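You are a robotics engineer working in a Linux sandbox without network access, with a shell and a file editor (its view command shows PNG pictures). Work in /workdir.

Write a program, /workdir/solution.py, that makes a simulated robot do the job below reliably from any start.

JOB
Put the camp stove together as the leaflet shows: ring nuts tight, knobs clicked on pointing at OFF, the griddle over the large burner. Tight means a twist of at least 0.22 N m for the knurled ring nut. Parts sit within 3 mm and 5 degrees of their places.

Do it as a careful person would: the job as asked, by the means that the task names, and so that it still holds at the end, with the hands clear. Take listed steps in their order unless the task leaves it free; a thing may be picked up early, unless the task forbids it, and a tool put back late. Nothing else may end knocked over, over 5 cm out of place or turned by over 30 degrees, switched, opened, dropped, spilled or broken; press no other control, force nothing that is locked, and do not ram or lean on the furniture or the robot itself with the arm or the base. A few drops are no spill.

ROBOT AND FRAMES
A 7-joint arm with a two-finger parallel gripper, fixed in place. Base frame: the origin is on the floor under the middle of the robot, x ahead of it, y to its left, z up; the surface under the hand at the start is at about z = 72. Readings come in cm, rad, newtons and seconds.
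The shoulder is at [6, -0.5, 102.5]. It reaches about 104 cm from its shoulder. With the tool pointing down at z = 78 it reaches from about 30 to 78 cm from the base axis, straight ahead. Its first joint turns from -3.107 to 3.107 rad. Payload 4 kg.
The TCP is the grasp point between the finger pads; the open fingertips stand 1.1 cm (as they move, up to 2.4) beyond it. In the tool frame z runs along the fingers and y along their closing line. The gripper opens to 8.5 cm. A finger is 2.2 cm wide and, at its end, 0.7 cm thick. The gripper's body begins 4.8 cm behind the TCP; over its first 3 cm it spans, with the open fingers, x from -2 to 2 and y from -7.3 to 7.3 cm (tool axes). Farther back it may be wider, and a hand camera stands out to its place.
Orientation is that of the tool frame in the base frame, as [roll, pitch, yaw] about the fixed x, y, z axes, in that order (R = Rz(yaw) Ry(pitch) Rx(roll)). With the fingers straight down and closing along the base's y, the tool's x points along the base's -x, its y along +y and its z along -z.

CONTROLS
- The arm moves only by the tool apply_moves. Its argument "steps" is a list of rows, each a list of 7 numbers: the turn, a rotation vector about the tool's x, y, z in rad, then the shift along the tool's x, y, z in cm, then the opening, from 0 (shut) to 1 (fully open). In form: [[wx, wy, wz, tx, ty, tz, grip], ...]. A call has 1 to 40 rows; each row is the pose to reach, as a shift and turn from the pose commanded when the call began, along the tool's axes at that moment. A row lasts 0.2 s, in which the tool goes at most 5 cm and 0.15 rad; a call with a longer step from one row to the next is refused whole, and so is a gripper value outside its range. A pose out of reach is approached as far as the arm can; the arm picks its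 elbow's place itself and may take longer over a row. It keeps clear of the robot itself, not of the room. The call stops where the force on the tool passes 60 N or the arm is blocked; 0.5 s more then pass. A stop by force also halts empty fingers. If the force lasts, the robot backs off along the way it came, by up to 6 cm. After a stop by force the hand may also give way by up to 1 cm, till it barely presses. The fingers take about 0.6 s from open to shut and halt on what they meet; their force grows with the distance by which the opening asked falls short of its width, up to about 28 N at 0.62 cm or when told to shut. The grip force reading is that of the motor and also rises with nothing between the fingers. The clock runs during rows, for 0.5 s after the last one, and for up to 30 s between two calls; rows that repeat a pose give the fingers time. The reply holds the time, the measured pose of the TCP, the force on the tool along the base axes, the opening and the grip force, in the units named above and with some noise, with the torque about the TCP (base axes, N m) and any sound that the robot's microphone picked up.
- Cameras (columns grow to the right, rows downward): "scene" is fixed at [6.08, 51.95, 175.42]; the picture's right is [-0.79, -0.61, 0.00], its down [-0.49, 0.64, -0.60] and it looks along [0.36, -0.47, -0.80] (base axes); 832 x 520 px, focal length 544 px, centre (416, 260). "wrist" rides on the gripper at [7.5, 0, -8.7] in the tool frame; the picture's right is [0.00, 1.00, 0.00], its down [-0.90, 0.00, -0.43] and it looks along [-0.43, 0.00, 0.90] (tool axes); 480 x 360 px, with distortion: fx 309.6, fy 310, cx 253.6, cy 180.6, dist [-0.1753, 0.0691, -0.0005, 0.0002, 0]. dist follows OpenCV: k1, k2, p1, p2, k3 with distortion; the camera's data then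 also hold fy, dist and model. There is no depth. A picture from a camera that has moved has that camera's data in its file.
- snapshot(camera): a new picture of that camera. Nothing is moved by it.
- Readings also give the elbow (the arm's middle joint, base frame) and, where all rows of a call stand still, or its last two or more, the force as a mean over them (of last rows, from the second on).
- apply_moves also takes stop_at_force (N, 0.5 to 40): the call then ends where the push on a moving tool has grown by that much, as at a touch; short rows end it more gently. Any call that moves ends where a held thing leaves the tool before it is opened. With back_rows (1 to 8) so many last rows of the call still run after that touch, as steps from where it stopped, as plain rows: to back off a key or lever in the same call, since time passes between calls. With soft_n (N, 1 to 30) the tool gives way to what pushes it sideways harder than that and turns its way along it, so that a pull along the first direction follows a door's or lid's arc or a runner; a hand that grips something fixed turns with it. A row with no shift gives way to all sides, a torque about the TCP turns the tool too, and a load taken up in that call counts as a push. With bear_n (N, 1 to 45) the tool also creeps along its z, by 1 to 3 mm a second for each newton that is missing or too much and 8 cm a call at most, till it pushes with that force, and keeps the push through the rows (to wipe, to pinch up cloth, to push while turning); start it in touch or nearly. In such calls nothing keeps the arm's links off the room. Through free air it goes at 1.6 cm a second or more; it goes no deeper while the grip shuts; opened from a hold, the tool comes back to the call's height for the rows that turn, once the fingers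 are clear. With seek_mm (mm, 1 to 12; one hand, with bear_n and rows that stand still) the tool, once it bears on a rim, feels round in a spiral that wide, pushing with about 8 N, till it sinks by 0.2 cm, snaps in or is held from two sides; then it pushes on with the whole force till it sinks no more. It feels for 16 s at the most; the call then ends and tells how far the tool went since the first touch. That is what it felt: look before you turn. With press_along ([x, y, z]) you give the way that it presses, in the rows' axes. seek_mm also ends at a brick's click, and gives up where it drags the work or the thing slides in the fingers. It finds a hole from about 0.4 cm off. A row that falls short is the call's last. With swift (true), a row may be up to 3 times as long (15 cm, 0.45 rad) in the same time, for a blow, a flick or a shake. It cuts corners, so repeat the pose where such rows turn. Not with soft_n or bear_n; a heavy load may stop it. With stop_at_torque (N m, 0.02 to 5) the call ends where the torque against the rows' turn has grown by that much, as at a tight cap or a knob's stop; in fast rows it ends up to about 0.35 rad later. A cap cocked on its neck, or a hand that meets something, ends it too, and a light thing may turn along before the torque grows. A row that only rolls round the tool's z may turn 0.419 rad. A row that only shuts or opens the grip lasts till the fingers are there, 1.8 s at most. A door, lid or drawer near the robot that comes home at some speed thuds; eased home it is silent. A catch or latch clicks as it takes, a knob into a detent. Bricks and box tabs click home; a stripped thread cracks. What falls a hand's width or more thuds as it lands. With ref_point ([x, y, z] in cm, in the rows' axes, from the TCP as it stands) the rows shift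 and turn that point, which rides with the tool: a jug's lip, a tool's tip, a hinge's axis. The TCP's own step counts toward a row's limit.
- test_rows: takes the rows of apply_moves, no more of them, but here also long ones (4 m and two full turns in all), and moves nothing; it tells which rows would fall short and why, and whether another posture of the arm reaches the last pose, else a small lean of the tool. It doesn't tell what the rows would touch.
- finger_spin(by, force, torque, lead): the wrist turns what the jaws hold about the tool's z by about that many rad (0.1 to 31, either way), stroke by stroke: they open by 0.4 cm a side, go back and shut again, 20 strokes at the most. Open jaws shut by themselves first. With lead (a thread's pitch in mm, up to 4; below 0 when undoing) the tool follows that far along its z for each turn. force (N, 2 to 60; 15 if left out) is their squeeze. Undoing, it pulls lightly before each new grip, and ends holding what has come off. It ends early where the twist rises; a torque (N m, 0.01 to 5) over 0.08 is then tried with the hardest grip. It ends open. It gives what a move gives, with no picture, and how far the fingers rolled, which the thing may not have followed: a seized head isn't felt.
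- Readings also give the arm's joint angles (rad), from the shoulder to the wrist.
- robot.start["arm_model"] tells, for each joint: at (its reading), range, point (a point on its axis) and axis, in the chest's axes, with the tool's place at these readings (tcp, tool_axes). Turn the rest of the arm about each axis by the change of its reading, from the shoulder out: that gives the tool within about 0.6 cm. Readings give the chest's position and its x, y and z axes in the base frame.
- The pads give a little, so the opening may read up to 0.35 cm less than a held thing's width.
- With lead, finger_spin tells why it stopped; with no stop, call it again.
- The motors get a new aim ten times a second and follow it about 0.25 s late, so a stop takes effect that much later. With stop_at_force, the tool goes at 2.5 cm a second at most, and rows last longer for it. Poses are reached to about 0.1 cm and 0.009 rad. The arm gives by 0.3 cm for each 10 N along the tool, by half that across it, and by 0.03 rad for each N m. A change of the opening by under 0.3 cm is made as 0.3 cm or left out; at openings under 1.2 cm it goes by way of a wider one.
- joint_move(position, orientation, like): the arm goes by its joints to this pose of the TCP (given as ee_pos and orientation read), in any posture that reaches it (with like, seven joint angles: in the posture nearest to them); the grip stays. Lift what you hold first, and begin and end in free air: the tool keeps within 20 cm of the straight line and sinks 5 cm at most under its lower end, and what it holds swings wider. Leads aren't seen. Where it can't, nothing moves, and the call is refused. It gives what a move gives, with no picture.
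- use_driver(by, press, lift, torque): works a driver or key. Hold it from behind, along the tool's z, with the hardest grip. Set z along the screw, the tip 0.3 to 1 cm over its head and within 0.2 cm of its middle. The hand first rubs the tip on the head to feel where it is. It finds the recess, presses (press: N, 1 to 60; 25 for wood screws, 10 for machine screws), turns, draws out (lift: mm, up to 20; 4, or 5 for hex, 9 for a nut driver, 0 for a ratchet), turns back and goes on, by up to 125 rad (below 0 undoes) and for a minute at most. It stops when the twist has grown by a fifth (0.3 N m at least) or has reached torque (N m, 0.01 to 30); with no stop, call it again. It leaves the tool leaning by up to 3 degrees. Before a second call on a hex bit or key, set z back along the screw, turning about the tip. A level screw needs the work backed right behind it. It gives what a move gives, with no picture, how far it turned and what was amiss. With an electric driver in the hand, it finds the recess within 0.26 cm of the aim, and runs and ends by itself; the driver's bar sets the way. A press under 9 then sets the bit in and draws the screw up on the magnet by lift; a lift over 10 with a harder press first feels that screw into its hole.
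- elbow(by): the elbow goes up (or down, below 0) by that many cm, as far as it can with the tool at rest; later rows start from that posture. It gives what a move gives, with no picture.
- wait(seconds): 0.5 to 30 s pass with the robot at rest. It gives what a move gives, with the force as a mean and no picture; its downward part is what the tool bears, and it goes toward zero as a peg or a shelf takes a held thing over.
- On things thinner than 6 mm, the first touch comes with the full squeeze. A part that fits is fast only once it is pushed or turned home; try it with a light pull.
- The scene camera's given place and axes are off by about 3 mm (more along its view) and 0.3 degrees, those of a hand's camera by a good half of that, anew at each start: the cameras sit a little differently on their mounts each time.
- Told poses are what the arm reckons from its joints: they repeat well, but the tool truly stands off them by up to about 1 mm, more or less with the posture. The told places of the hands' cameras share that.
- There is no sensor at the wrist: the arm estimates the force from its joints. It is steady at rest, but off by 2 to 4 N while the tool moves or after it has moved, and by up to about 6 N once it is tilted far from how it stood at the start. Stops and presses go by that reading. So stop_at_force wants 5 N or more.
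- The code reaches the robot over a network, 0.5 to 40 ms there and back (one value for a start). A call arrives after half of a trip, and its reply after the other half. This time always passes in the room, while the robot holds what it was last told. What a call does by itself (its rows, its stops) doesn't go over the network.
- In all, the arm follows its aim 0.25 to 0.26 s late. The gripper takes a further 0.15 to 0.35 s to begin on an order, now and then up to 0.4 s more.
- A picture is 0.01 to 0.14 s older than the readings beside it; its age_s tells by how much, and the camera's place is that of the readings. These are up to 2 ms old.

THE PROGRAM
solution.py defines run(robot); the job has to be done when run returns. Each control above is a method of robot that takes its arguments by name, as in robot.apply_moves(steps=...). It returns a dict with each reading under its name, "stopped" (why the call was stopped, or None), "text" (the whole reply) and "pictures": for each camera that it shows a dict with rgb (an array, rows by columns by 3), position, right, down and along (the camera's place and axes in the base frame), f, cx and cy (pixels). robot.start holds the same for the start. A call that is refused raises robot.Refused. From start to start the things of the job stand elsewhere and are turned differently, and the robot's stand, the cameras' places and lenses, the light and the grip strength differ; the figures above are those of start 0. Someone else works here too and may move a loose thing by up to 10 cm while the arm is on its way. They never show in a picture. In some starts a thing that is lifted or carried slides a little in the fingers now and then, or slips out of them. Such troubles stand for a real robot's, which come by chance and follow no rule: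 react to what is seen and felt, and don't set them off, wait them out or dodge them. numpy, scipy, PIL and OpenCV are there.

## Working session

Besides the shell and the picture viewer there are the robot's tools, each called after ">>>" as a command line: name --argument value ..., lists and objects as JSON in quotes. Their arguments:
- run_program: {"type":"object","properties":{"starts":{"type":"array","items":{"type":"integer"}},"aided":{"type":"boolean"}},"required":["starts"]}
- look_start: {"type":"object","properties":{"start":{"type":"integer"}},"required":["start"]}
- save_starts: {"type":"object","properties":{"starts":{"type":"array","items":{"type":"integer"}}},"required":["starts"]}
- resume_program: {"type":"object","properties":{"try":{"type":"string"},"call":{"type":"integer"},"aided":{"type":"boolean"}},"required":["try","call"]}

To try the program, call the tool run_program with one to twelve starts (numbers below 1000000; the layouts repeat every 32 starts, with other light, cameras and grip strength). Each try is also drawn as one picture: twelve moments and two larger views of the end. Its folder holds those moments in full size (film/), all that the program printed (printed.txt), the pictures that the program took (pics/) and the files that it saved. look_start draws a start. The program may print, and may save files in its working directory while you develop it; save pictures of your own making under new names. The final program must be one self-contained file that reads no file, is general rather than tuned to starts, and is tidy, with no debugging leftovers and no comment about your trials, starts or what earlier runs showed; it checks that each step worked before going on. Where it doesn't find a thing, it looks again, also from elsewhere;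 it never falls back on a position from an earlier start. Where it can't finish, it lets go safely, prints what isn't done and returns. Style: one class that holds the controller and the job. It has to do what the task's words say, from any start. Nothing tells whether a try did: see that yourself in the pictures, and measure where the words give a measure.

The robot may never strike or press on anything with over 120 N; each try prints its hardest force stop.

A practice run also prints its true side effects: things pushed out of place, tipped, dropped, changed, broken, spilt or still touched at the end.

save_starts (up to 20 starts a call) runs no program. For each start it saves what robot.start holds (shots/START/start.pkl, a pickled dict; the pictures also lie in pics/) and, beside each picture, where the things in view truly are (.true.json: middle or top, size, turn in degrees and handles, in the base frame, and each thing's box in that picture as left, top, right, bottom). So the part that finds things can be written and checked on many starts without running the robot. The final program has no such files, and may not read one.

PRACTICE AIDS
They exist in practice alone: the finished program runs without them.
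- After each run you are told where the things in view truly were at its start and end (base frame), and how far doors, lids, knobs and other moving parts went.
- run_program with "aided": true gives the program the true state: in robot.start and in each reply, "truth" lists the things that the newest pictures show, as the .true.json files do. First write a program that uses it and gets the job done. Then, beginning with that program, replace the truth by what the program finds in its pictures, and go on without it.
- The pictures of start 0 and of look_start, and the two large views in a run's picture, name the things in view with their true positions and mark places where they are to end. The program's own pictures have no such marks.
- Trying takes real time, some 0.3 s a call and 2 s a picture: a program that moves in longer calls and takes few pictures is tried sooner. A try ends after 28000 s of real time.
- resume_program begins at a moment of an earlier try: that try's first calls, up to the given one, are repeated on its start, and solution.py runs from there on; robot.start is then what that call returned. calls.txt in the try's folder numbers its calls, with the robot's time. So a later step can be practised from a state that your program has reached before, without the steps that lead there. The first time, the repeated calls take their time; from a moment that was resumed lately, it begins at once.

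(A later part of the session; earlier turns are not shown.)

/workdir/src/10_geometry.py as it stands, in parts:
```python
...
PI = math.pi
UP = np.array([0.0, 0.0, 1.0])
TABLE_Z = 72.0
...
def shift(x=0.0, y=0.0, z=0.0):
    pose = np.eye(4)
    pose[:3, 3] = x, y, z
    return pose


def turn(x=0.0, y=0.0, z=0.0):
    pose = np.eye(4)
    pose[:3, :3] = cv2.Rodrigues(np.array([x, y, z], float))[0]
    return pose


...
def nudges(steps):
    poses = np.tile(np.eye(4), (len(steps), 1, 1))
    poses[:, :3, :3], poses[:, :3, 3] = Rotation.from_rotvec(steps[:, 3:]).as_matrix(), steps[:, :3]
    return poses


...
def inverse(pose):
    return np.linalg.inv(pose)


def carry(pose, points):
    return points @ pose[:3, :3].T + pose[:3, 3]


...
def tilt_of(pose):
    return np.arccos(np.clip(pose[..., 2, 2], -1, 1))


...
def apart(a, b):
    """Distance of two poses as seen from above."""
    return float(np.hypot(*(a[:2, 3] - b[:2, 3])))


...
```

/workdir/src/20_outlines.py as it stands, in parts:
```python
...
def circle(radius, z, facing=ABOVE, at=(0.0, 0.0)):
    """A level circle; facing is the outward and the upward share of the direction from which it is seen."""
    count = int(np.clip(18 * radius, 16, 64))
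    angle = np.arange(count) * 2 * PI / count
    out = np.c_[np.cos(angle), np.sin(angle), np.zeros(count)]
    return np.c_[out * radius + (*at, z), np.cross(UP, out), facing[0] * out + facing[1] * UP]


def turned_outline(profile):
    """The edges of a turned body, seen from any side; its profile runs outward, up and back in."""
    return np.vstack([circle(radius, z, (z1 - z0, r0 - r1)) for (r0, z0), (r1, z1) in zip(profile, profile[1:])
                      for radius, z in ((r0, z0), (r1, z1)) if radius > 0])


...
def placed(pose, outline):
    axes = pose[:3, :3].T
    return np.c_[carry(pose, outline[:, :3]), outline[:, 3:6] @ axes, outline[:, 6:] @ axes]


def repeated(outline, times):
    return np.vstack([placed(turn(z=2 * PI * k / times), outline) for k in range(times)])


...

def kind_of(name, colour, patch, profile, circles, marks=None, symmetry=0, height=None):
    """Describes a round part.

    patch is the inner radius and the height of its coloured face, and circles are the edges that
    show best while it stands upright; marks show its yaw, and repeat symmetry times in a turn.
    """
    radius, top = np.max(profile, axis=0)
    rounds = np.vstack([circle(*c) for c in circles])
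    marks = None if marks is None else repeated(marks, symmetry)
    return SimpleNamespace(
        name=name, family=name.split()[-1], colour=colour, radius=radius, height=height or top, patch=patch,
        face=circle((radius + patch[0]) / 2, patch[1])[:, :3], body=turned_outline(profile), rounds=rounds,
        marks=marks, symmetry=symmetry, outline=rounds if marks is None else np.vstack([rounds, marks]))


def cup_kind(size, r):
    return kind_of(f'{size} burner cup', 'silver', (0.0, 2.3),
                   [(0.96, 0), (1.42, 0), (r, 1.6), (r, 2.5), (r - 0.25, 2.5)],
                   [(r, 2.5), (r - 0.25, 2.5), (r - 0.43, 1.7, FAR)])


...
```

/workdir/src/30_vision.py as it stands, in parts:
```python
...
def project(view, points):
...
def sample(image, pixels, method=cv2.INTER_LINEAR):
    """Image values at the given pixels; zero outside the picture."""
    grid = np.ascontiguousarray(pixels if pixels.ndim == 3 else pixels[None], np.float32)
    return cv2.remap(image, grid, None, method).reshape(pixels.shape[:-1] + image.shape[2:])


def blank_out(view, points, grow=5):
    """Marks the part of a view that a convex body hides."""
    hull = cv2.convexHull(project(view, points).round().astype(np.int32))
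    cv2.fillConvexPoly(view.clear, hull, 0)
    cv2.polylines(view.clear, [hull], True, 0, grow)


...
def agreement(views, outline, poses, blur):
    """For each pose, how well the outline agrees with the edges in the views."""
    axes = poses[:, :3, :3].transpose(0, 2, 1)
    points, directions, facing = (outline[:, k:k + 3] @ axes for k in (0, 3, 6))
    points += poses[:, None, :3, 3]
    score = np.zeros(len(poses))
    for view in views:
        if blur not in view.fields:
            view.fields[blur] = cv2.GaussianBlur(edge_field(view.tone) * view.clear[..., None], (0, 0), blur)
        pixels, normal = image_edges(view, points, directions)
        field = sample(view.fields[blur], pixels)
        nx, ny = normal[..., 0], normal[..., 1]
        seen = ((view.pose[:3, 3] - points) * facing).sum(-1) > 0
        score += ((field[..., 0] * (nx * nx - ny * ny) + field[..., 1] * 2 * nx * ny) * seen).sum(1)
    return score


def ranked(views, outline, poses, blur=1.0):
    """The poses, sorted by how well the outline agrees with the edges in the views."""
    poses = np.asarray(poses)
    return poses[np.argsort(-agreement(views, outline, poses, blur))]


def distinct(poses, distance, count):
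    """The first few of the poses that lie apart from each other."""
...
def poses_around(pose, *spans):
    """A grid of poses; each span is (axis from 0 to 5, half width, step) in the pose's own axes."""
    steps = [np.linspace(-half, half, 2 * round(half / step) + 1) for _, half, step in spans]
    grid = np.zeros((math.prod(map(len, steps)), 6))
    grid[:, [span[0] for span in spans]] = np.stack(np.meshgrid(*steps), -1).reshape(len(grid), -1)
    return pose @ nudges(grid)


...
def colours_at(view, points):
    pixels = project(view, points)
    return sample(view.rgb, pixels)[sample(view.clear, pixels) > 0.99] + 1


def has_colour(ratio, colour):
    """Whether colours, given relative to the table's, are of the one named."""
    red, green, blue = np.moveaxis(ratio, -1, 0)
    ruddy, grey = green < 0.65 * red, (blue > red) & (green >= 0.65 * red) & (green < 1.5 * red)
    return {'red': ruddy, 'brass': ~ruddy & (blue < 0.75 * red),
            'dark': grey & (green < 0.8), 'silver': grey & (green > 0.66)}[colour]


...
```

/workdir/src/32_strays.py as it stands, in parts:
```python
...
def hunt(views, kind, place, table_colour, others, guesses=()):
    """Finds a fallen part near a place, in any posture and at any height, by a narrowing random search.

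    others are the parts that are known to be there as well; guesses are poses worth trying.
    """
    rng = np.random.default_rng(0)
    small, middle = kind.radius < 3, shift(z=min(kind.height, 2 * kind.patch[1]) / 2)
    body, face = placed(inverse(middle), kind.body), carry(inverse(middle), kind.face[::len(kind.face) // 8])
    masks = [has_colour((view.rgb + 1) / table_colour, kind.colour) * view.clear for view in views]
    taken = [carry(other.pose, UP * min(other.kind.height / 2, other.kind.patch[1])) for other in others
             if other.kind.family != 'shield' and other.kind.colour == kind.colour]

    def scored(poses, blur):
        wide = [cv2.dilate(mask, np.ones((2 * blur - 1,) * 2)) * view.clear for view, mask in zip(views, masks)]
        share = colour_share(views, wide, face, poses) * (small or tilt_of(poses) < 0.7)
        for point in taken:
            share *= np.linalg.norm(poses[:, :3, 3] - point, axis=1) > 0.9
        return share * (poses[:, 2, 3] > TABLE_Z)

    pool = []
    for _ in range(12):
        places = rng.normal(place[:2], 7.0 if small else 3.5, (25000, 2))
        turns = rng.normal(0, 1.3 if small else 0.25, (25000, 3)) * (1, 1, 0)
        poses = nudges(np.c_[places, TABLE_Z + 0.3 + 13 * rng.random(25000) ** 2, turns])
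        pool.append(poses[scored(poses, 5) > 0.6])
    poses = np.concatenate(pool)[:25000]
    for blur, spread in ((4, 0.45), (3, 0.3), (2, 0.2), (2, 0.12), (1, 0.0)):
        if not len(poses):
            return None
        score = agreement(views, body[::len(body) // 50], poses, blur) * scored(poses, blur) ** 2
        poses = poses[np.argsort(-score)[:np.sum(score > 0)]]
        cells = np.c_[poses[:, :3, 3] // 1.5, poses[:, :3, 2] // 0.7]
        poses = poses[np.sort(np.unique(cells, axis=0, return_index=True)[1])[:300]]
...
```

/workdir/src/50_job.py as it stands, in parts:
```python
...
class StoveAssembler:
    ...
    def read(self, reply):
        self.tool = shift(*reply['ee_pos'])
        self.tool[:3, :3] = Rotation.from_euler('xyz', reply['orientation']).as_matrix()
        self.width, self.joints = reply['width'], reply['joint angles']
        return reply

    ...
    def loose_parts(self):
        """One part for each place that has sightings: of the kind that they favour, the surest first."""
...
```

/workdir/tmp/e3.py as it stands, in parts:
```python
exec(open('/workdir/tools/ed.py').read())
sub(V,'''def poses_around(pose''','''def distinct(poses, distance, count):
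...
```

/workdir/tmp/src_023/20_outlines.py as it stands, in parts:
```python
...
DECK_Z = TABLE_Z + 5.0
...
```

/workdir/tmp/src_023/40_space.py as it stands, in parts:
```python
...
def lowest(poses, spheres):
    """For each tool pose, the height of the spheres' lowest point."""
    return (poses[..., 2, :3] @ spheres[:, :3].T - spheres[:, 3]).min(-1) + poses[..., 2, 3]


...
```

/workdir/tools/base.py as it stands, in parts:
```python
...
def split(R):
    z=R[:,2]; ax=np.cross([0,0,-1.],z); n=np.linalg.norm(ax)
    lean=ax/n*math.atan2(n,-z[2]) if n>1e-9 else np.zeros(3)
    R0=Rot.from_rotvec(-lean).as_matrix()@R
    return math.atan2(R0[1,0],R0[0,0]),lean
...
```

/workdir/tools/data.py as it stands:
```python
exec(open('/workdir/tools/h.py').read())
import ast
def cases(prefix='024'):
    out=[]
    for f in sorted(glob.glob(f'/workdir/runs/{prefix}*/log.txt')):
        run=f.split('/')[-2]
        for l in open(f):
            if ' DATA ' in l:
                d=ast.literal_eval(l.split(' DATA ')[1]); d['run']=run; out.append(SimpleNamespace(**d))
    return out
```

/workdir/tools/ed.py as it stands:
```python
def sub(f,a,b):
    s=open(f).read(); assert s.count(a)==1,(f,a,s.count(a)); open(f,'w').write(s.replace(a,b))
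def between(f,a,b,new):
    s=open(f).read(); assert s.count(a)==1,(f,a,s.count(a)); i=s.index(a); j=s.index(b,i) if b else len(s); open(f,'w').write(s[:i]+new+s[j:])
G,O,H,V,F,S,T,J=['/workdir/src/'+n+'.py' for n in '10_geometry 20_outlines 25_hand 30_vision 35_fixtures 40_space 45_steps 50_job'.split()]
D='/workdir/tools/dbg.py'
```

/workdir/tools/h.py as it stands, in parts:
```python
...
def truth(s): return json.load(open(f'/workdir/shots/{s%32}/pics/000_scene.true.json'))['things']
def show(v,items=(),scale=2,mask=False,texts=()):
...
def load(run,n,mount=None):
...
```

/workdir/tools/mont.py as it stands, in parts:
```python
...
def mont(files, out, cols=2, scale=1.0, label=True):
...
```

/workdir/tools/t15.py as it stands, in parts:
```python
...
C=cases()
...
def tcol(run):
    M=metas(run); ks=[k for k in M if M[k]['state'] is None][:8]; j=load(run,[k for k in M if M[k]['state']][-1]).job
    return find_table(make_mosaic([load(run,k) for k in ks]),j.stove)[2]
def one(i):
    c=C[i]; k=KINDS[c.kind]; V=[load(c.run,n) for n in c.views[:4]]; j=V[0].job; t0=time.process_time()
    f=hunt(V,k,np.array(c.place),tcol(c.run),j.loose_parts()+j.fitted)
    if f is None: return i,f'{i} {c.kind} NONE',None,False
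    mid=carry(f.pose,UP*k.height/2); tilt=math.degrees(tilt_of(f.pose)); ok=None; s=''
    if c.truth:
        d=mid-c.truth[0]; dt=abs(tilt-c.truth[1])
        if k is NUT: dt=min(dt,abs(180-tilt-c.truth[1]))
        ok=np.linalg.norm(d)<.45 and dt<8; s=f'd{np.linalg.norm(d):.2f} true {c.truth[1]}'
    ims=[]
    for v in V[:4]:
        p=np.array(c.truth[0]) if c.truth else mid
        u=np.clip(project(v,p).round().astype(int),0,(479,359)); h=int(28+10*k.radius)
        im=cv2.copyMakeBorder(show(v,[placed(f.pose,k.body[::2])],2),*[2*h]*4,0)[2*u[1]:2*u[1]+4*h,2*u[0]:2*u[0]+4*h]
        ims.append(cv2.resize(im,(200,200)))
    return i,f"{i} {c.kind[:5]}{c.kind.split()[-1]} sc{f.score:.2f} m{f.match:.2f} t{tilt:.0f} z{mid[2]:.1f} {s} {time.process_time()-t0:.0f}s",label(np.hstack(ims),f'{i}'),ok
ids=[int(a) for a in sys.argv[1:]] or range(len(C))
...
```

View /workdir/tmp/a.png

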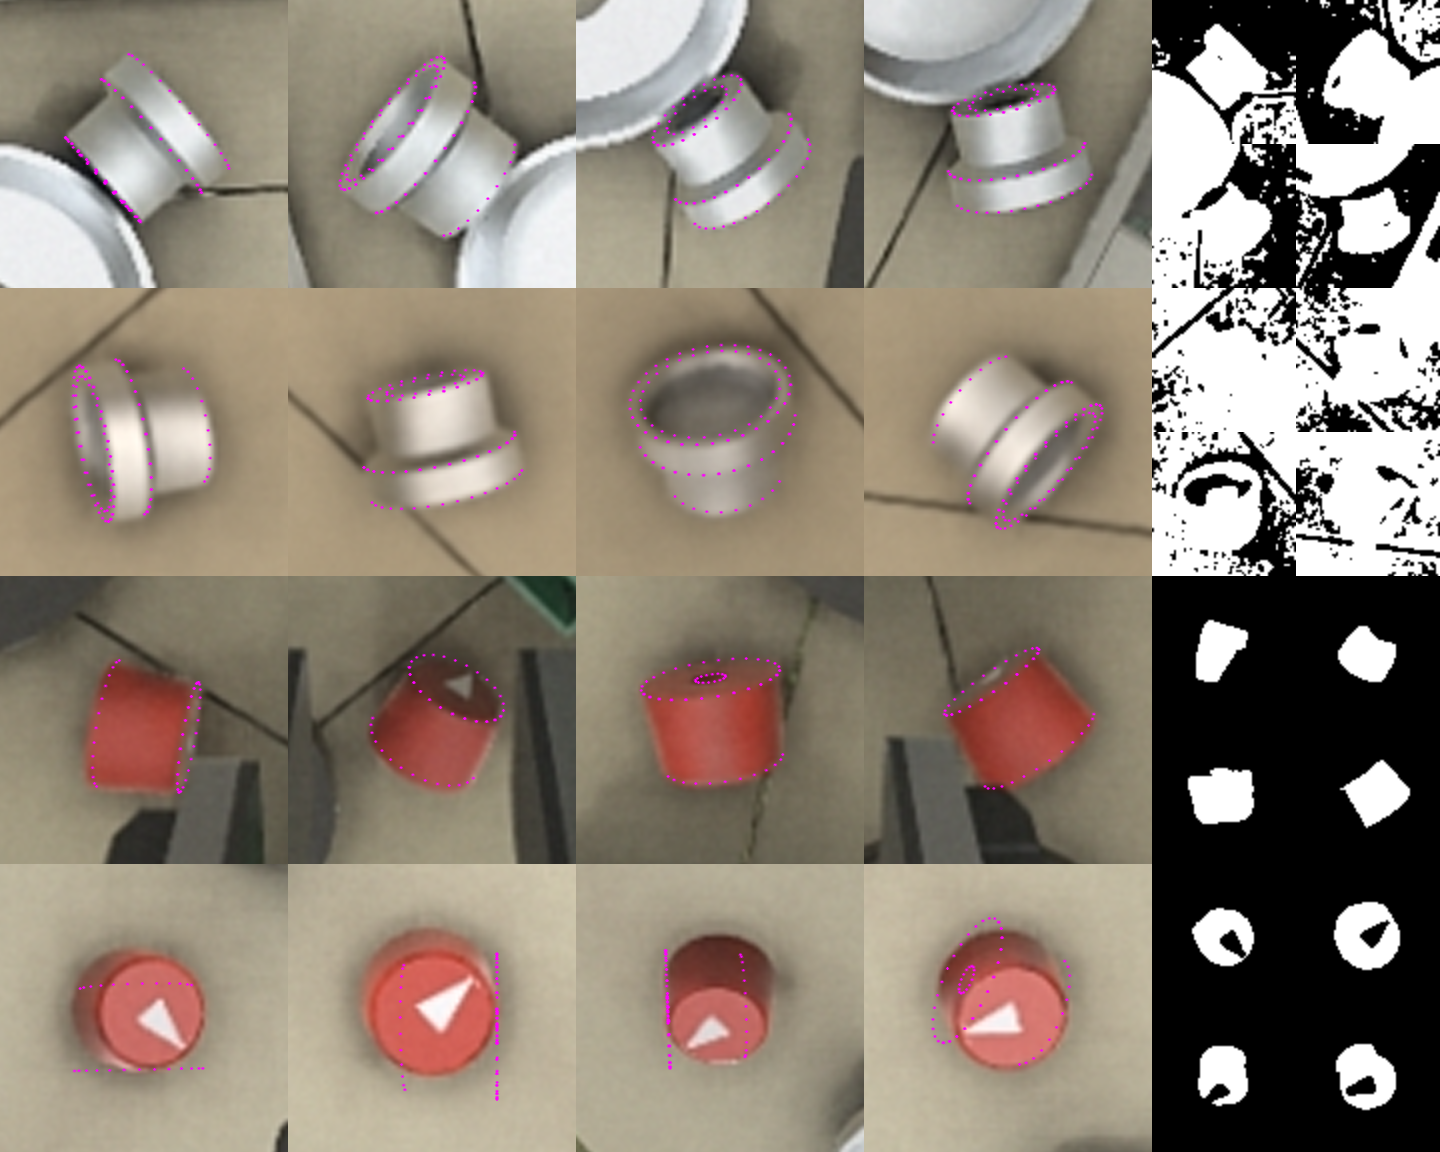

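```bash
cd /workdir; cat > tmp/e.py <<'EOF'
exec(open('/workdir/tools/ed.py').read())
Y='/workdir/src/32_strays.py'
between(Y,"    masks = [has_colour","    taken =","""    masks = [has_colour((view.rgb + 1) / table_colour / (1, 1, 1.06), kind.colour) * view.clear for view in views]
    shell = np.c_[body[::3, :3], np.zeros(len(body[::3]))]
""")
sub(Y,"return share * (poses[:, 2, 3] > TABLE_Z)","return share * (lowest(poses, shell) > TABLE_Z - 0.3)")
sub(Y,"""        poses = nudges(np.c_[places, TABLE_Z + 0.3 + 13 * rng.random(25000) ** 2, turns])
""","""        poses = nudges(np.c_[places, TABLE_Z + 12 * rng.random(25000) ** 3, turns])
        poses[:, 2, 3] -= lowest(poses, shell) - poses[:, 2, 3]
""")
EOF
python3 tmp/e.py; time python3 tools/t15.py
```

```text
ok 41 scores [0.5, 0.59, 0.6, 0.61, 0.62, 0.62, 0.62, 0.62, 0.62, 0.63, 0.64, 0.67, 0.67, 0.69, 0.71, 0.72, 0.72, 0.73, 0.73, 0.73, 0.74, 0.75, 0.76, 0.77, 0.78, 0.8, 0.8, 0.81, 0.81, 0.81, 0.81, 0.81, 0.82, 0.82, 0.82, 0.82, 0.82, 0.84, 0.84, 0.85, 0.85]
6 knobknob sc0.73 m0.75 t4 z73.3  6s 
7 knobknob sc0.35 m0.36 t3 z74.0  6s 
9 pan ssupport sc0.41 m0.41 t4 z78.7 d1.72 true 0 7s BAD
17 knobknob sc0.68 m0.69 t4 z73.2  6s 
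18 knobknob sc0.67 m0.68 t4 z78.1  6s 
24 smallcup sc0.43 m0.43 t12 z73.7 d11.02 true 75 6s BAD
28 knobknob sc0.85 m0.85 t178 z78.1  6s 
36 knobknob sc0.82 m0.82 t179 z73.1  6s 
37 knobknob sc0.81 m0.81 t180 z73.0  6s 
46 knobknob sc0.63 m0.65 t3 z75.8  6s 
51 knobknob sc0.67 m0.67 t4 z73.3  6s 
52 knobknob sc0.35 m0.35 t16 z73.6  6s 
real	2m57.924s
user	5m35.595s
sys	0m13.097s
```

```bash
cd /workdir; cat > tmp/e.py <<'EOF'
exec(open('/workdir/tools/ed.py').read())
sub(V,"""        score += ((field[..., 0] * (nx * nx - ny * ny) + field[..., 1] * 2 * nx * ny) * seen).sum(1)
""","""        along = field[..., 0] * (nx * nx - ny * ny) + field[..., 1] * 2 * nx * ny
        score += (along * seen).sum(1) / (seen.sum(1) + 1e-9)
""")
EOF
python3 tmp/e.py; cat > tools/t17.py <<'EOF'
exec(open('/workdir/tools/t15.py').read().split('def one')[0])
_f=fit; F=[]
def fit(views,o,p,*a,**k):
    f=_f(views,o,p,*a,**k); f.start=p; f.mid=f.pose; F.append(f); return f
for i in map(int,sys.argv[1:]):
    c=C[i]; k=KINDS[c.kind]; V=[load(c.run,n) for n in c.views[:4]]; j=V[0].job; F.clear()
    hunt(V,k,np.array(c.place),tcol(c.run),j.loose_parts()+j.fitted)
    print(i,c.kind,c.truth,c.place)
    for f in F[:12]: print('  ',f.start[:3,3].round(1),round(math.degrees(tilt_of(f.start))),'->',f.mid[:3,3].round(1),round(math.degrees(tilt_of(f.mid))),'m%.2f sc%.2f s%.2f'%(f.match,f.score,f.seen))
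EOF
python3 tools/t17.py 24 52 7 9
```

```text
24 small burner cup ([55.3, -41.4, 73.7], 75, 135.0) [55.1, -41.8, 75.1]
   [ 45.1 -45.5  73.6] 9 -> [ 45.  -45.7  73.5] 4 m0.44 sc0.00 s0.94
   [ 45.2 -45.5  73.5] 11 -> [ 45.  -45.7  73.5] 4 m0.44 sc0.00 s0.94
   [ 45.  -45.3  73.6] 16 -> [ 44.9 -45.6  73.7] 5 m0.42 sc0.00 s0.94
   [ 44.5 -45.3  73.7] 16 -> [ 44.5 -45.4  73.6] 4 m0.44 sc0.00 s0.93
   [ 44.8 -45.3  73.5] 16 -> [ 44.8 -45.4  73.6] 5 m0.45 sc0.00 s0.94
   [ 44.6 -45.2  73.5] 20 -> [ 44.5 -45.4  73.4] 13 m0.41 sc0.00 s0.94
   [ 45.  -45.4  73.6] 11 -> [ 44.9 -45.7  73.4] 9 m0.40 sc0.00 s0.94
   [ 45.  -45.9  74. ] 10 -> [ 45.2 -46.   74. ] 13 m0.41 sc0.41 s0.93
   [ 45.1 -45.5  73.9] 171 -> [ 45.1 -45.6  74. ] 174 m0.30 sc0.29 s0.96
   [ 45.1 -45.5  73.6] 171 -> [ 45.1 -45.6  74. ] 174 m0.30 sc0.29 s0.96
   [ 45.2 -45.5  73.2] 171 -> [ 45.2 -45.5  73.3] 176 m0.29 sc0.26 s0.98
   [ 45.1 -45.5  73.8] 169 -> [ 45.1 -45.6  73.9] 173 m0.30 sc0.29 s0.96
52 knob None [17.8, 48.5, 80]
   [12.  48.  73.9] 13 -> [12.  48.1 73.6] 20 m0.33 sc0.33 s0.86
   [12.  48.1 73.9] 11 -> [12.  48.1 73.7] 19 m0.34 sc0.33 s0.86
   [12.  48.  74.1] 11 -> [12.  48.1 74.1] 8 m0.31 sc0.31 s0.86
   [11.9 47.9 73.7] 8 -> [12.  47.9 73.7] 10 m0.30 sc0.30 s0.80
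   [12.  48.2 73.9] 15 -> [12.1 48.1 73.7] 17 m0.32 sc0.32 s0.88
   [12.  47.9 73.7] 10 -> [12.  48.  73.5] 17 m0.33 sc0.33 s0.83
   [12. 48. 74.] 11 -> [12.  47.9 73.6] 14 m0.34 sc0.33 s0.83
   [11.9 48.  73.8] 16 -> [12.  48.  73.6] 16 m0.34 sc0.33 s0.89
   [12.  48.1 74.2] 167 -> [11.9 48.1 74.3] 158 m0.20 sc0.20 s0.87
   [12.  48.  73.9] 167 -> [11.9 48.2 73.7] 164 m0.24 sc0.24 s0.90
   [11.9 48.  73.6] 167 -> [11.9 48.  73.3] 167 m0.27 sc0.26 s0.87
   [12.1 48.1 74.3] 169 -> [12.  48.1 74.2] 163 m0.19 sc0.19 s0.88
7 knob None [42.6, -23.2, 78.4]
   [ 37.2 -28.3  74.1] 4 -> [ 37.3 -28.4  73.6] 9 m0.59 sc0.00 s1.00
   [ 37.2 -28.3  74. ] 9 -> [ 37.3 -28.4  73.6] 10 m0.58 sc0.00 s1.00
   [ 37.3 -28.7  74. ] 9 -> [ 37.3 -28.8  73.7] 12 m0.52 sc0.00 s1.00
   [ 36.9 -28.7  74. ] 18 -> [ 37.  -28.9  73.8] 18 m0.50 sc0.00 s1.00
   [ 32.9 -21.5  73.9] 2 -> [ 32.9 -21.6  74. ] 2 m0.36 sc0.36 s1.00
   [ 37.  -28.6  74. ] 19 -> [ 37.  -28.7  73.8] 14 m0.48 sc0.00 s1.00
   [ 32.8 -21.5  73.7] 3 -> [ 32.9 -21.6  74. ] 2 m0.37 sc0.36 s1.00
   [ 32.9 -21.6  73.7] 7 -> [ 33.  -21.7  74.1] 4 m0.35 sc0.34 s1.00
   [ 37.3 -28.3  74.4] 176 -> [ 37.2 -28.3  74.4] 173 m0.29 sc0.29 s1.00
   [ 37.2 -28.3  74.1] 176 -> [ 37.1 -28.2  74. ] 165 m0.32 sc0.29 s1.00
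   [ 37.2 -28.3  73.7] 176 -> [ 37.3 -28.2  73.5] 165 m0.37 sc0.00 s1.00
   [ 37.3 -28.4  74.4] 171 -> [ 37.3 -28.3  74.4] 172 m0.30 sc0.29 s1.00
9 pan support ([43.0, 11.0, 80.3], 0, -120.0) [43.2, 10.5, 83.0]
   [42.9 11.5 76.5] 3 -> [42.9 11.5 76.3] 4 m0.40 sc0.40 s1.00
   [42.8 11.5 76.3] 8 -> [42.8 11.4 76.2] 6 m0.38 sc0.38 s1.00
   [43.  11.8 76.6] 7 -> [43.  11.7 76.9] 5 m0.37 sc0.37 s1.00
   [43.1 11.7 76.6] 5 -> [43.  11.7 76.9] 5 m0.36 sc0.36 s1.00
   [42.9 11.6 76.4] 3 -> [42.9 11.5 76.2] 4 m0.41 sc0.41 s1.00
   [42.8 11.4 76.5] 3 -> [42.9 11.4 76.4] 5 m0.38 sc0.38 s1.00
   [43.  11.5 76. ] 7 -> [42.9 11.5 76.2] 3 m0.37 sc0.37 s1.00
   [43.  11.5 76.3] 4 -> [42.9 11.4 76.2] 1 m0.39 sc0.39 s1.00
```

```bash
cd /workdir; cat > src/32_strays.py <<'EOF'
def colour_share(views, masks, points, poses):
    """For each pose, the share of the visible points that lies on the masks; small if few are visible."""
    points = points @ poses[:, :3, :3].transpose(0, 2, 1) + poses[:, None, :3, 3]
    totals = sum(sample(np.dstack([mask, view.clear]), project(view, points)).mean(1)
                 for view, mask in zip(views, masks))
    return totals[:, 0] / np.maximum(totals[:, 1], 1.7)


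def varied(poses, count, distance, angle):
    """The first few of the poses that differ from each other in their place or their axis."""
    chosen = []
    while len(poses) and len(chosen) < count:
        chosen.append(poses[0])
        change = np.linalg.norm(poses[:, :3, 2:] - poses[0, :3, 2:], axis=1)
        poses = poses[(change > (angle, distance)).any(1)]
    return np.array(chosen)


def hunt(views, kind, place, table_colour, others, guesses=()):
    """Finds a fallen part near a place, in any posture and at any height, by a narrowing random search.

    others are the parts that are known to be there as well; guesses are poses worth trying.
    """
    rng = np.random.default_rng(0)
    small, middle = kind.radius < 3, shift(z=min(kind.height, 2 * kind.patch[1]) / 2)
    body, face = placed(inverse(middle), kind.body), carry(inverse(middle), kind.face[::len(kind.face) // 8])
    shell = np.c_[body[::3, :3], np.zeros(len(body[::3]))]
    masks = [has_colour((view.rgb + 1) / table_colour / (1, 1, 1.06), kind.colour) * view.clear for view in views]
    rivals = [other for other in others if other.kind.family != 'shield' and other.kind.colour == kind.colour]

    def plausible(poses, blur):
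        wide = [cv2.dilate(mask, np.ones((2 * blur - 1,) * 2)) * view.clear for view, mask in zip(views, masks)]
        share = colour_share(views, wide, face, poses) * (small or tilt_of(poses) < 0.7)
        for other in rivals:
            gap = poses[:, :3, 3] - carry(other.pose, UP * min(other.kind.height / 2, other.kind.patch[1]))
            share *= np.linalg.norm(gap, axis=1) > (1.8 if small and other.kind.radius < 3 else 0.9)
        return share * (lowest(poses, shell) > TABLE_Z - 0.3)

    pool = []
    for _ in range(12):
        places = rng.normal(place[:2], 7.0 if small else 3.5, (25000, 2))
        turns = rng.normal(0, 1.3 if small else 0.25, (25000, 3)) * (1, 1, 0)
        poses = nudges(np.c_[places, np.zeros(25000), turns])
        poses[:, 2, 3] = TABLE_Z + 12 * rng.random(25000) ** 2 - lowest(poses, shell)
        pool.append(poses[plausible(poses, 5) > 0.6])
    poses = np.concatenate(pool)[:25000]
    for blur, spread in ((4, 0.45), (3, 0.3), (2, 0.2), (2, 0.12), (1, 0.0)):
        if not len(poses):
            return None
        score = agreement(views, body[::len(body) // 50], poses, blur) * plausible(poses, blur) ** 2
        poses = varied(poses[np.argsort(-score)[:np.sum(score > 0)]], 250, 0.8, 0.45)
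        if spread and len(poses):
            steps = rng.normal(0, spread, (len(poses) * 40, 6)) * (1, 1, 1, *[1.2 / kind.radius] * 2, 0)
            poses = np.concatenate([poses, np.repeat(poses, 40, axis=0) @ nudges(steps)])
    starts = [*poses[:12], *(pose @ middle for pose in guesses)]
    starts += [pose @ turn(x=PI) @ shift(z=z) for pose in poses[:3 * small] for z in (-0.35, 0.0, 0.35)]
    fits = [fit(views, body, pose, (0.4, 0.4, 0.4, 0.15, 0.15, 0)) for pose in starts]
    for found in fits:
        found.match *= plausible(found.pose[None], 2)[0]
        found.pose = found.pose @ inverse(middle)
    return max(fits, key=lambda found: found.match, default=None)


EOF
sed -i 's/sc{f.score:.2f} m{f.match:.2f}/sc{f.match:.2f}/' tools/t15.py; sed -i "s/'m%.2f sc%.2f s%.2f'%(f.match,f.score,f.seen)/'m%.2f s%.2f'%(f.match,f.seen)/" tools/t17.py; time python3 tools/t15.py
```

```text
ok 41 scores [0.49, 0.59, 0.6, 0.6, 0.61, 0.61, 0.62, 0.62, 0.62, 0.63, 0.64, 0.67, 0.68, 0.69, 0.71, 0.71, 0.72, 0.72, 0.73, 0.73, 0.74, 0.74, 0.76, 0.76, 0.78, 0.79, 0.8, 0.81, 0.81, 0.81, 0.81, 0.81, 0.81, 0.81, 0.81, 0.82, 0.82, 0.84, 0.84, 0.84, 0.85]
6 knobknob sc0.72 t4 z73.3  7s 
7 knobknob sc0.39 t74 z73.7  6s 
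9 pan ssupport sc0.41 t4 z78.7 d1.73 true 0 8s BAD
17 knobknob sc0.68 t4 z73.2  6s 
18 knobknob sc0.66 t5 z78.1  7s 
24 smallcup sc0.34 t20 z74.2 d10.27 true 75 7s BAD
28 knobknob sc0.85 t178 z78.1  6s 
36 knobknob sc0.82 t178 z73.1  6s 
37 knobknob sc0.82 t179 z73.0  6s 
46 knobknob sc0.62 t3 z75.8  6s 
51 knobknob sc0.66 t5 z73.3  5s 
52 knobknob sc0.36 t103 z74.0  6s 
real	3m11.462s
user	5m58.599s
sys	0m16.261s
```

```bash
cd /workdir; python3 tools/t17.py 24 52 7 | cut -c1-110; python3 tools/t15.py 7 9 52 24 46 18 >/dev/null
```

```text
24 small burner cup ([55.3, -41.4, 73.7], 75, 135.0) [55.1, -41.8, 75.1]
   [ 45.3 -45.4  74.7] 5 -> [ 45.1 -45.5  74.5] 10 m0.00 s0.94
   [ 45.9 -46.1  74.3] 30 -> [ 45.7 -46.2  74.2] 23 m0.00 s0.95
   [ 44.5 -45.   74.9] 27 -> [ 44.6 -45.2  74.3] 18 m0.00 s0.92
   [ 45.7 -44.8  73.9] 28 -> [ 45.7 -45.   74.2] 20 m0.34 s0.96
   [ 45.3 -46.1  74.9] 35 -> [ 45.2 -46.1  74.7] 35 m0.00 s0.90
   [ 44.8 -44.5  74.1] 37 -> [ 44.8 -44.9  73.6] 24 m0.00 s0.94
   [ 45.2 -45.7  74.9] 165 -> [ 45.3 -45.8  75.1] 163 m0.31 s0.92
   [ 44.9 -46.   75. ] 6 -> [ 45.1 -45.9  74.8] 6 m0.00 s0.93
   [ 46.3 -46.5  73.7] 45 -> [ 46.2 -46.4  73.7] 40 m0.00 s0.96
   [ 44.7 -45.4  75. ] 157 -> [ 44.7 -45.3  75. ] 159 m0.31 s0.91
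   [ 45.1 -45.7  74.9] 163 -> [ 45.  -45.6  74.8] 164 m0.00 s0.94
   [ 43.9 -44.5  73.9] 47 -> [ 43.8 -44.9  73.5] 40 m0.00 s0.91
52 knob None [17.8, 48.5, 80]
   [11.9 48.  73.8] 16 -> [12.  48.  73.6] 15 m0.32 s0.90
   [12.  47.8 73.6] 12 -> [12.  47.9 73.6] 15 m0.35 s0.81
   [11.8 48.  73.3] 102 -> [11.8 48.1 73.3] 103 m0.00 s0.90
   [11.9 47.9 73.7] 29 -> [11.9 47.9 73.6] 23 m0.34 s0.82
   [11.8 48.2 73.6] 75 -> [11.8 48.1 73.4] 76 m0.00 s0.87
   [11.9 47.8 74.2] 34 -> [11.9 47.9 74.4] 29 m0.28 s0.82
   [12.  48.  73.8] 175 -> [12.  48.  73.9] 175 m0.26 s0.87
   [11.9 47.7 73.4] 151 -> [11.9 47.8 73.2] 152 m0.00 s0.86
   [12.1 47.8 74.5] 18 -> [12.1 47.8 74.4] 23 m0.33 s0.80
   [12.  48.2 74.5] 105 -> [12.  48.2 74. ] 103 m0.36 s0.90
   [11.9 48.3 73.3] 141 -> [12.  48.2 73.4] 143 m0.27 s0.85
   [11.7 48.  73.3] 153 -> [11.8 48.  72.9] 152 m0.00 s0.88
7 knob None [42.6, -23.2, 78.4]
   [ 32.9 -21.4  73.7] 4 -> [ 32.9 -21.6  74. ] 2 m0.37 s1.00
   [ 32.7 -21.7  73.7] 27 -> [ 32.6 -21.6  73.7] 29 m0.35 s1.00
   [ 32.4 -21.5  73.4] 114 -> [ 32.6 -21.8  73.3] 104 m0.00 s1.00
   [ 32.5 -21.4  73.9] 67 -> [ 32.4 -21.7  73.7] 74 m0.39 s1.00
   [ 32.7 -22.   74.4] 15 -> [ 32.6 -22.1  74.2] 11 m0.31 s1.00
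   [ 32.5 -22.   73.2] 13 -> [ 32.5 -21.9  73.3] 13 m0.33 s1.00
   [ 32.9 -21.7  74.5] 16 -> [ 32.9 -21.7  74.4] 12 m0.29 s1.00
   [ 32.8 -21.4  73.7] 32 -> [ 32.8 -21.5  73.9] 28 m0.27 s1.00
   [ 32.9 -21.5  73.8] 70 -> [ 33.1 -21.5  73.7] 72 m0.34 s1.00
   [ 32.6 -21.8  73.4] 144 -> [ 32.6 -21.8  73.1] 149 m0.00 s1.00
   [ 32.8 -21.5  73.7] 145 -> [ 32.9 -21.4  73.5] 148 m0.29 s1.00
   [ 32.8 -21.8  74.6] 112 -> [ 33.  -21.6  74.7] 110 m0.36 s1.00
```

View /workdir/tmp/a.png

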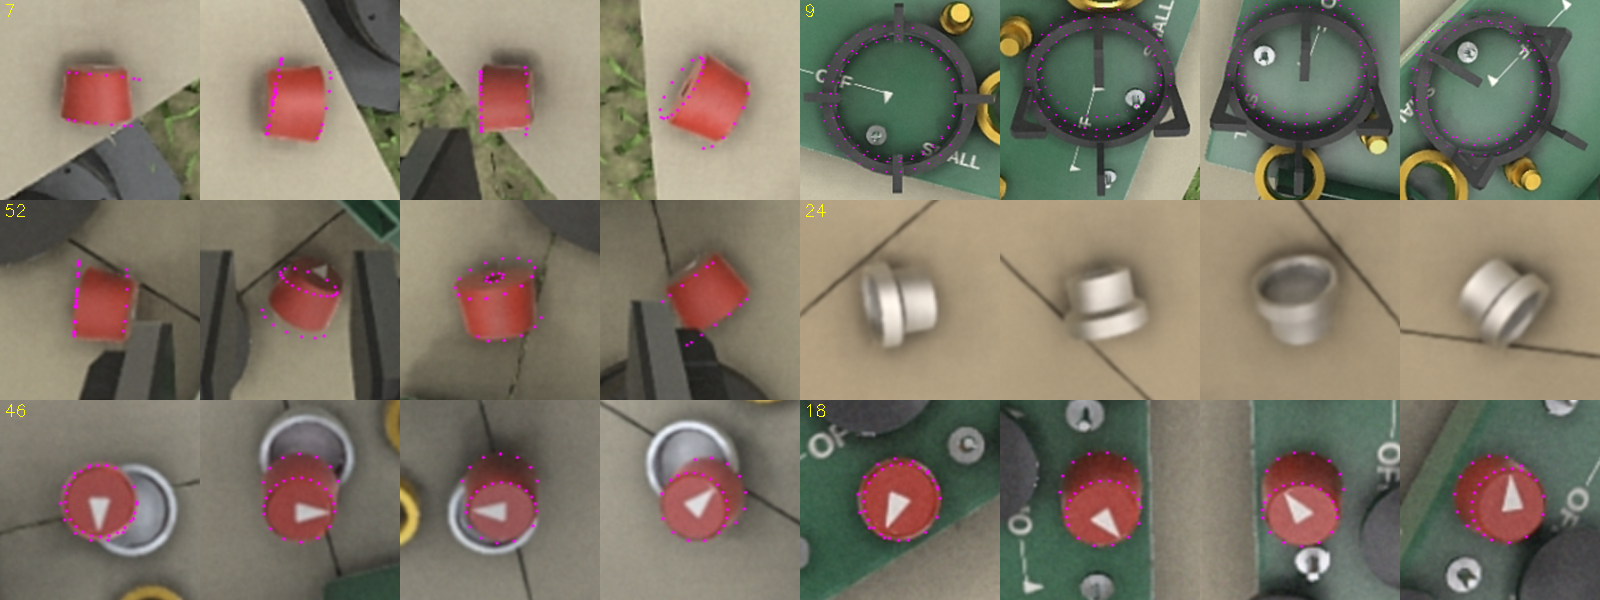

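```bash
cd /workdir; python3 - <<'EOF'
exec(open('/workdir/tools/t15.py').read().split('def one')[0])
for t in truth(0):
    if any(w in t['name'] for w in ('knob','cup')): print({k:v for k,v in t.items() if k!='box'})
for i,c in enumerate(C):
    if c.truth and KINDS[c.kind].colour=='silver':
        k=KINDS[c.kind]; tc=tcol(c.run); V=[load(c.run,n) for n in c.views[:4]]
        P=np.array(c.truth[0])+np.random.default_rng(0).normal(0,.5,(200,3))+(0 if k.radius<3 else np.array([2.8,0,0]))
        R=np.vstack([colours_at(v,P) for v in V])/tc
        T=np.vstack([colours_at(v,np.r_[c.truth[0][:2],72]+circle(k.radius+2.5,0)[:,:3]) for v in V])/tc
        print(i,c.kind,c.truth[1],'b/r',np.percentile(R[:,2]/R[:,0],(10,50,90)),'g',np.percentile(R[:,1],(10,50,90)),'table b/r',np.percentile(T[:,2]/T[:,0],(25,50,75)), 'g',np.median(T[:,1]).round(2))
print([(i,c.kind,c.truth[1]) for i,c in enumerate(C) if c.truth and 5<c.truth[1]<175])
EOF
```

```text
{'name': 'large burner cup', 'centre': [45.0, -54.6, 73.2], 'size': [5.2, 5.2, 2.5], 'yaw': -125.0, 'tilt': 0, 'foot_top_z': [72.0, 74.5]}
{'name': 'small burner cup', 'centre': [35.1, -14.6, 73.2], 'size': [3.8, 3.8, 2.5], 'yaw': 138.0, 'tilt': 0, 'foot_top_z': [72.0, 74.5]}
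0 large burner cup 0 b/r [1.2  1.22 1.24] g [1.25 1.44 1.53] table b/r [1.   1.01 1.01] g 1.08
1 small burner cup 75 b/r [1.19 1.22 1.24] g [0.86 1.21 1.39] table b/r [0.99 1.   1.21] g 0.91
11 large burner cup 180 b/r [1.24 1.25 1.27] g [0.75 0.89 1.44] table b/r [1.02 1.02 1.03] g 1.15
12 small burner cup 137 b/r [1.16 1.23 1.31] g [0.58 0.78 1.04] table b/r [1.   1.01 1.27] g 0.82
20 drip bowl 16 b/r [1.23 1.26 1.29] g [1.05 1.31 1.65] table b/r [1.03 1.25 1.34] g 0.88
23 large burner cup 0 b/r [1.25 1.26 1.35] g [1.35 1.56 1.67] table b/r [1.   1.01 1.01] g 1.04
24 small burner cup 75 b/r [1.15 1.23 1.26] g [0.71 1.18 1.48] table b/r [1.   1.   1.01] g 1.02
32 large burner cup 0 b/r [1.24 1.39 1.52] g [1.29 1.45 1.47] table b/r [1.   1.01 1.01] g 1.06
38 drip bowl 18 b/r [1.21 1.26 1.41] g [1.   1.28 1.47] table b/r [1.16 1.26 1.34] g 0.76
41 small burner cup 0 b/r [1.22 1.23 1.24] g [1.03 1.27 1.63] table b/r [0.99 1.   1.  ] g 0.82
48 drip bowl 29 b/r [1.14 1.25 1.28] g [1.08 1.35 1.83] table b/r [1.23 1.34 1.43] g 0.73
[(1, 'small burner cup', 75), (2, 'large flame ring', 33), (10, 'griddle', 8), (12, 'small burner cup', 137), (20, 'drip bowl', 16), (21, 'pan support', 15), (24, 'small burner cup', 75), (30, 'pan support', 9), (31, 'griddle', 6), (33, 'large flame ring', 90), (34, 'small flame ring', 159), (38, 'drip bowl', 18), (40, 'griddle', 13), (42, 'large flame ring', 37), (48, 'drip bowl', 29), (50, 'griddle', 17)]
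```

```bash
cd /workdir; cat > src/32_strays.py <<'EOF'
def colour_share(views, masks, points, poses):
    """For each pose, the share of the visible points that lies on the masks; small if few are visible."""
    points = points @ poses[:, :3, :3].transpose(0, 2, 1) + poses[:, None, :3, 3]
    totals = sum(sample(np.dstack([mask * view.clear, view.clear]), project(view, points)).mean(1)
                 for view, mask in zip(views, masks))
    return totals[:, 0] / np.maximum(totals[:, 1], 1.7)


def varied(poses, count, distance, angle):
    """The first few of the poses that differ from each other in their place or their axis."""
    chosen = []
    while len(poses) and len(chosen) < count:
        chosen.append(poses[0])
        change = np.linalg.norm(poses[:, :3, 2:] - poses[0, :3, 2:], axis=1)
        poses = poses[(change > (angle, distance)).any(1)]
    return np.array(chosen).reshape(-1, 4, 4)


def likely_poses(views, masks, kind, place):
    """Poses of a part's middle that suit the masks and the edges, from a narrowing random search."""
    rng, small = np.random.default_rng(0), kind.radius < 3
    body, face = placed(inverse(kind.middle), kind.body), carry(inverse(kind.middle), kind.face[::len(kind.face) // 8])
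    shell = body[::3, :4] * (1, 1, 1, 0)

    def support(poses, blur):
        share = colour_share(views, [cv2.dilate(mask, np.ones((2 * blur - 1,) * 2)) for mask in masks], face, poses)
        return share * (small or tilt_of(poses) < 0.7) * (lowest(poses, shell) > TABLE_Z - 0.6)

    pool = []
    for _ in range(12):
        places = rng.normal(place[:2], 7.0 if small else 3.5, (25000, 2))
        poses = nudges(np.c_[places, np.zeros(25000), rng.normal(0, 1.3 if small else 0.25, (25000, 3)) * (1, 1, 0)])
        poses[:, 2, 3] = TABLE_Z + 12 * rng.random(25000) ** 2 - lowest(poses, shell)
        pool.append(poses[support(poses, 5) > rng.uniform(0.4, 0.9, 25000)])
    poses = np.concatenate(pool)[:25000]
    for blur, spread in ((4, 0.0), (3, 0.45), (2, 0.3), (2, 0.2), (1, 0.12)):
        if len(poses):
            if spread:
                steps = rng.normal(0, spread, (len(poses) * 40, 6)) * (1, 1, 1, *[1.2 / kind.radius] * 2, 0)
                poses = np.concatenate([poses, np.repeat(poses, 40, axis=0) @ nudges(steps)])
            score = agreement(views, body[::len(body) // 50], poses, blur) * support(poses, blur) ** 2
            poses = varied(poses[np.argsort(-score)[:np.sum(score > 0)]], 250, 0.8, 0.45)
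    return poses


def fit_tumbled(views, kind, pose):
    """Fits a part near a pose, whichever way its axis points."""
    found = fit(views, placed(inverse(kind.middle), kind.body), pose @ kind.middle, (0.4, 0.4, 0.4, 0.15, 0.15, 0))
    found.pose = found.pose @ inverse(kind.middle)
    return found


def fit_resting(views, kind, rest, place):
    """Fits a part that lies in a resting posture with its middle over a place on the floor."""
    outline, headed = placed(rest, kind.body), abs(rest[2, 2]) < 0.99
    poses = poses_around(shift(*place), (0, 0.9, 0.3), (1, 0.9, 0.3), (5, PI * headed, PI / 12))
    found = fit(views, outline, ranked(views, outline[::2], poses, 2)[0], (0.5, 0.5, 0, 0, 0, 0.2 * headed))
    found.pose, found.match = found.pose @ rest, found.match + 0.04
    return found


def hunt(views, kind, place, table_colour, others):
    """Finds a fallen part near a place, in any posture and at any height; others are known to be there too."""
    masks = [np.float32(has_colour((view.rgb + 1) / table_colour / (1, 1, 1.08), kind.colour)) for view in views]
    rivals = [other for other in others if other.kind.family != 'shield' and other.kind.colour == kind.colour]
    unexplained = [SimpleNamespace(**{**vars(view), 'clear': np.ones_like(view.clear)}) for view in views]
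    for view, other in itertools.product(unexplained, rivals):
        blank_out(view, carry(other.pose, other.kind.body[:, :3]))
    poses = likely_poses(views, [mask * (0.7 + 0.3 * view.clear) for mask, view in zip(masks, unexplained)], kind, place)
    fits = []
    for spot in distinct(poses, 1.3 * kind.radius, 3):
        here = [pose for pose in poses if apart(pose, spot) < kind.radius][:6]
        here += [spot @ turn(x=PI) @ shift(z=z) for z in (-0.35, 0.0, 0.35) if kind.radius < 3]
        fits += [fit_tumbled(views, kind, pose @ inverse(kind.middle)) for pose in here]
        floor = DECK_Z if spot[2, 3] > DECK_Z - 1 else TABLE_Z
        fits += [fit_resting(views, kind, rest, (*spot[:2, 3], floor)) for rest in kind.rests]
    masks = [cv2.dilate(mask, np.ones((3, 3))) for mask in masks]
    for found in fits:
        gaps = [np.linalg.norm((found.pose @ kind.middle - other.pose @ other.kind.middle)[:3, 3]) for other in rivals]
        sunk = carry(found.pose, kind.body[:, :3])[:, 2].min() < TABLE_Z - 0.3
        found.match *= colour_share(views, masks, kind.face, found.pose[None])[0] * (min(gaps, default=9) > 1 and not sunk)
    return max(fits, key=lambda found: found.match, default=None)


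EOF
cat > tmp/e.py <<'EOF'
exec(open('/workdir/tools/ed.py').read())
between(O,"def kind_of(","def cup_kind",'''def resting_poses(profile, middle):
    """The poses of a turned body that lies on each edge of its profile, its middle over the origin."""
    poses = []
    for (r0, z0), (r1, z1) in zip(profile, profile[1:]):
        pose = turn(y=math.atan2(z1 - z0, r1 - r0))
        poses.append(shift(-(pose @ middle)[0, 3], 0.0, -carry(pose, np.array([r0, 0.0, z0]))[2]) @ pose)
    return poses


def kind_of(name, colour, patch, profile, circles, marks=None, symmetry=0, height=None):
    """Describes a round part.

    patch is the inner radius and the height of its coloured face, and circles are the edges that
    show best while it stands upright; marks show its yaw, and repeat symmetry times in a turn.
    """
    radius, top = np.max(profile, axis=0)
    rounds, middle = np.vstack([circle(*c) for c in circles]), shift(z=top / 2)
    marks = None if marks is None else repeated(marks, symmetry)
    return SimpleNamespace(
        name=name, family=name.split()[-1], colour=colour, radius=radius, height=height or top, patch=patch,
        middle=middle, rests=resting_poses(profile, middle) if radius < 3 else [np.eye(4)],
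        face=circle((radius + patch[0]) / 2, patch[1])[:, :3], body=turned_outline(profile), rounds=rounds,
        marks=marks, symmetry=symmetry, outline=rounds if marks is None else np.vstack([rounds, marks]))


''')
EOF
python3 tmp/e.py; time python3 tools/t15.py
```

```text
ok 42 scores [0.49, 0.59, 0.6, 0.61, 0.61, 0.62, 0.63, 0.63, 0.65, 0.65, 0.67, 0.67, 0.68, 0.68, 0.69, 0.71, 0.72, 0.73, 0.73, 0.74, 0.75, 0.75, 0.77, 0.78, 0.8, 0.8, 0.8, 0.81, 0.81, 0.81, 0.82, 0.82, 0.83, 0.83, 0.83, 0.83, 0.85, 0.85, 0.86, 0.87, 0.87, 0.88]
6 knobknob sc0.73 t4 z73.3  6s 
7 knobknob sc0.48 t96 z73.5  6s 
17 knobknob sc0.69 t0 z73.1  6s 
18 knobknob sc0.65 t0 z78.1  6s 
24 smallcup sc0.47 t43 z73.7 d19.74 true 75 8s BAD
28 knobknob sc0.85 t178 z78.1  6s 
36 knobknob sc0.82 t179 z73.0  6s 
37 knobknob sc0.82 t180 z73.0  6s 
46 knobknob sc0.63 t3 z75.8  6s 
51 knobknob sc0.66 t0 z73.1  6s 
52 knobknob sc0.52 t96 z73.5  6s 
real	3m24.637s
user	6m21.201s
sys	0m18.920s
```

```bash
cd /workdir; python3 - <<'EOF'
exec(open('/workdir/tools/t15.py').read().split('def one')[0])
c=C[24]; k=KINDS[c.kind]; V=[load(c.run,n) for n in c.views[:4]]; j=V[0].job
_l=likely_poses
def likely_poses(*a):
    P=_l(*a); d=np.linalg.norm(P[:,:3,3]-c.truth[0],axis=1); print(len(P),'near truth ranks',np.nonzero(d<1.5)[0][:10],[p[:3,3].round(1) for p in distinct(P,2.5,6)]); return P
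f=hunt(V,k,np.array(c.place),tcol(c.run),j.loose_parts()+j.fitted)
print(f.pose[:3,3],f.seen,[(p.kind.name,p.pose[:3,3].round(1)) for p in j.loose_parts()+j.fitted if p.kind.colour=='silver'])
mont([show(v,[placed(f.pose,k.body)],1) for v in V],'/workdir/tmp/a.png',4,1)
EOF
```

```text
244 near truth ranks [ 0  2  5  7  8  9 10 12 13 14] [array([ 54.8, -40.7,  73.4]), array([ 74.7, -36.2,  73.4]), array([ 44.5, -45.8,  73. ]), array([ 74.3, -38.8,  74.4]), array([ 74.4, -33.1,  73.9]), array([ 74.8, -44.5,  73.5])]
[ 73.53 -36.32  72.81] 0.728744939271255 [('drip bowl', array([ 67.7, -14.8,  72. ])), ('large burner cup', array([ 44.5, -46.1,  72. ])), ('drip bowl', array([ 66.8, -27.8,  72. ]))]
```

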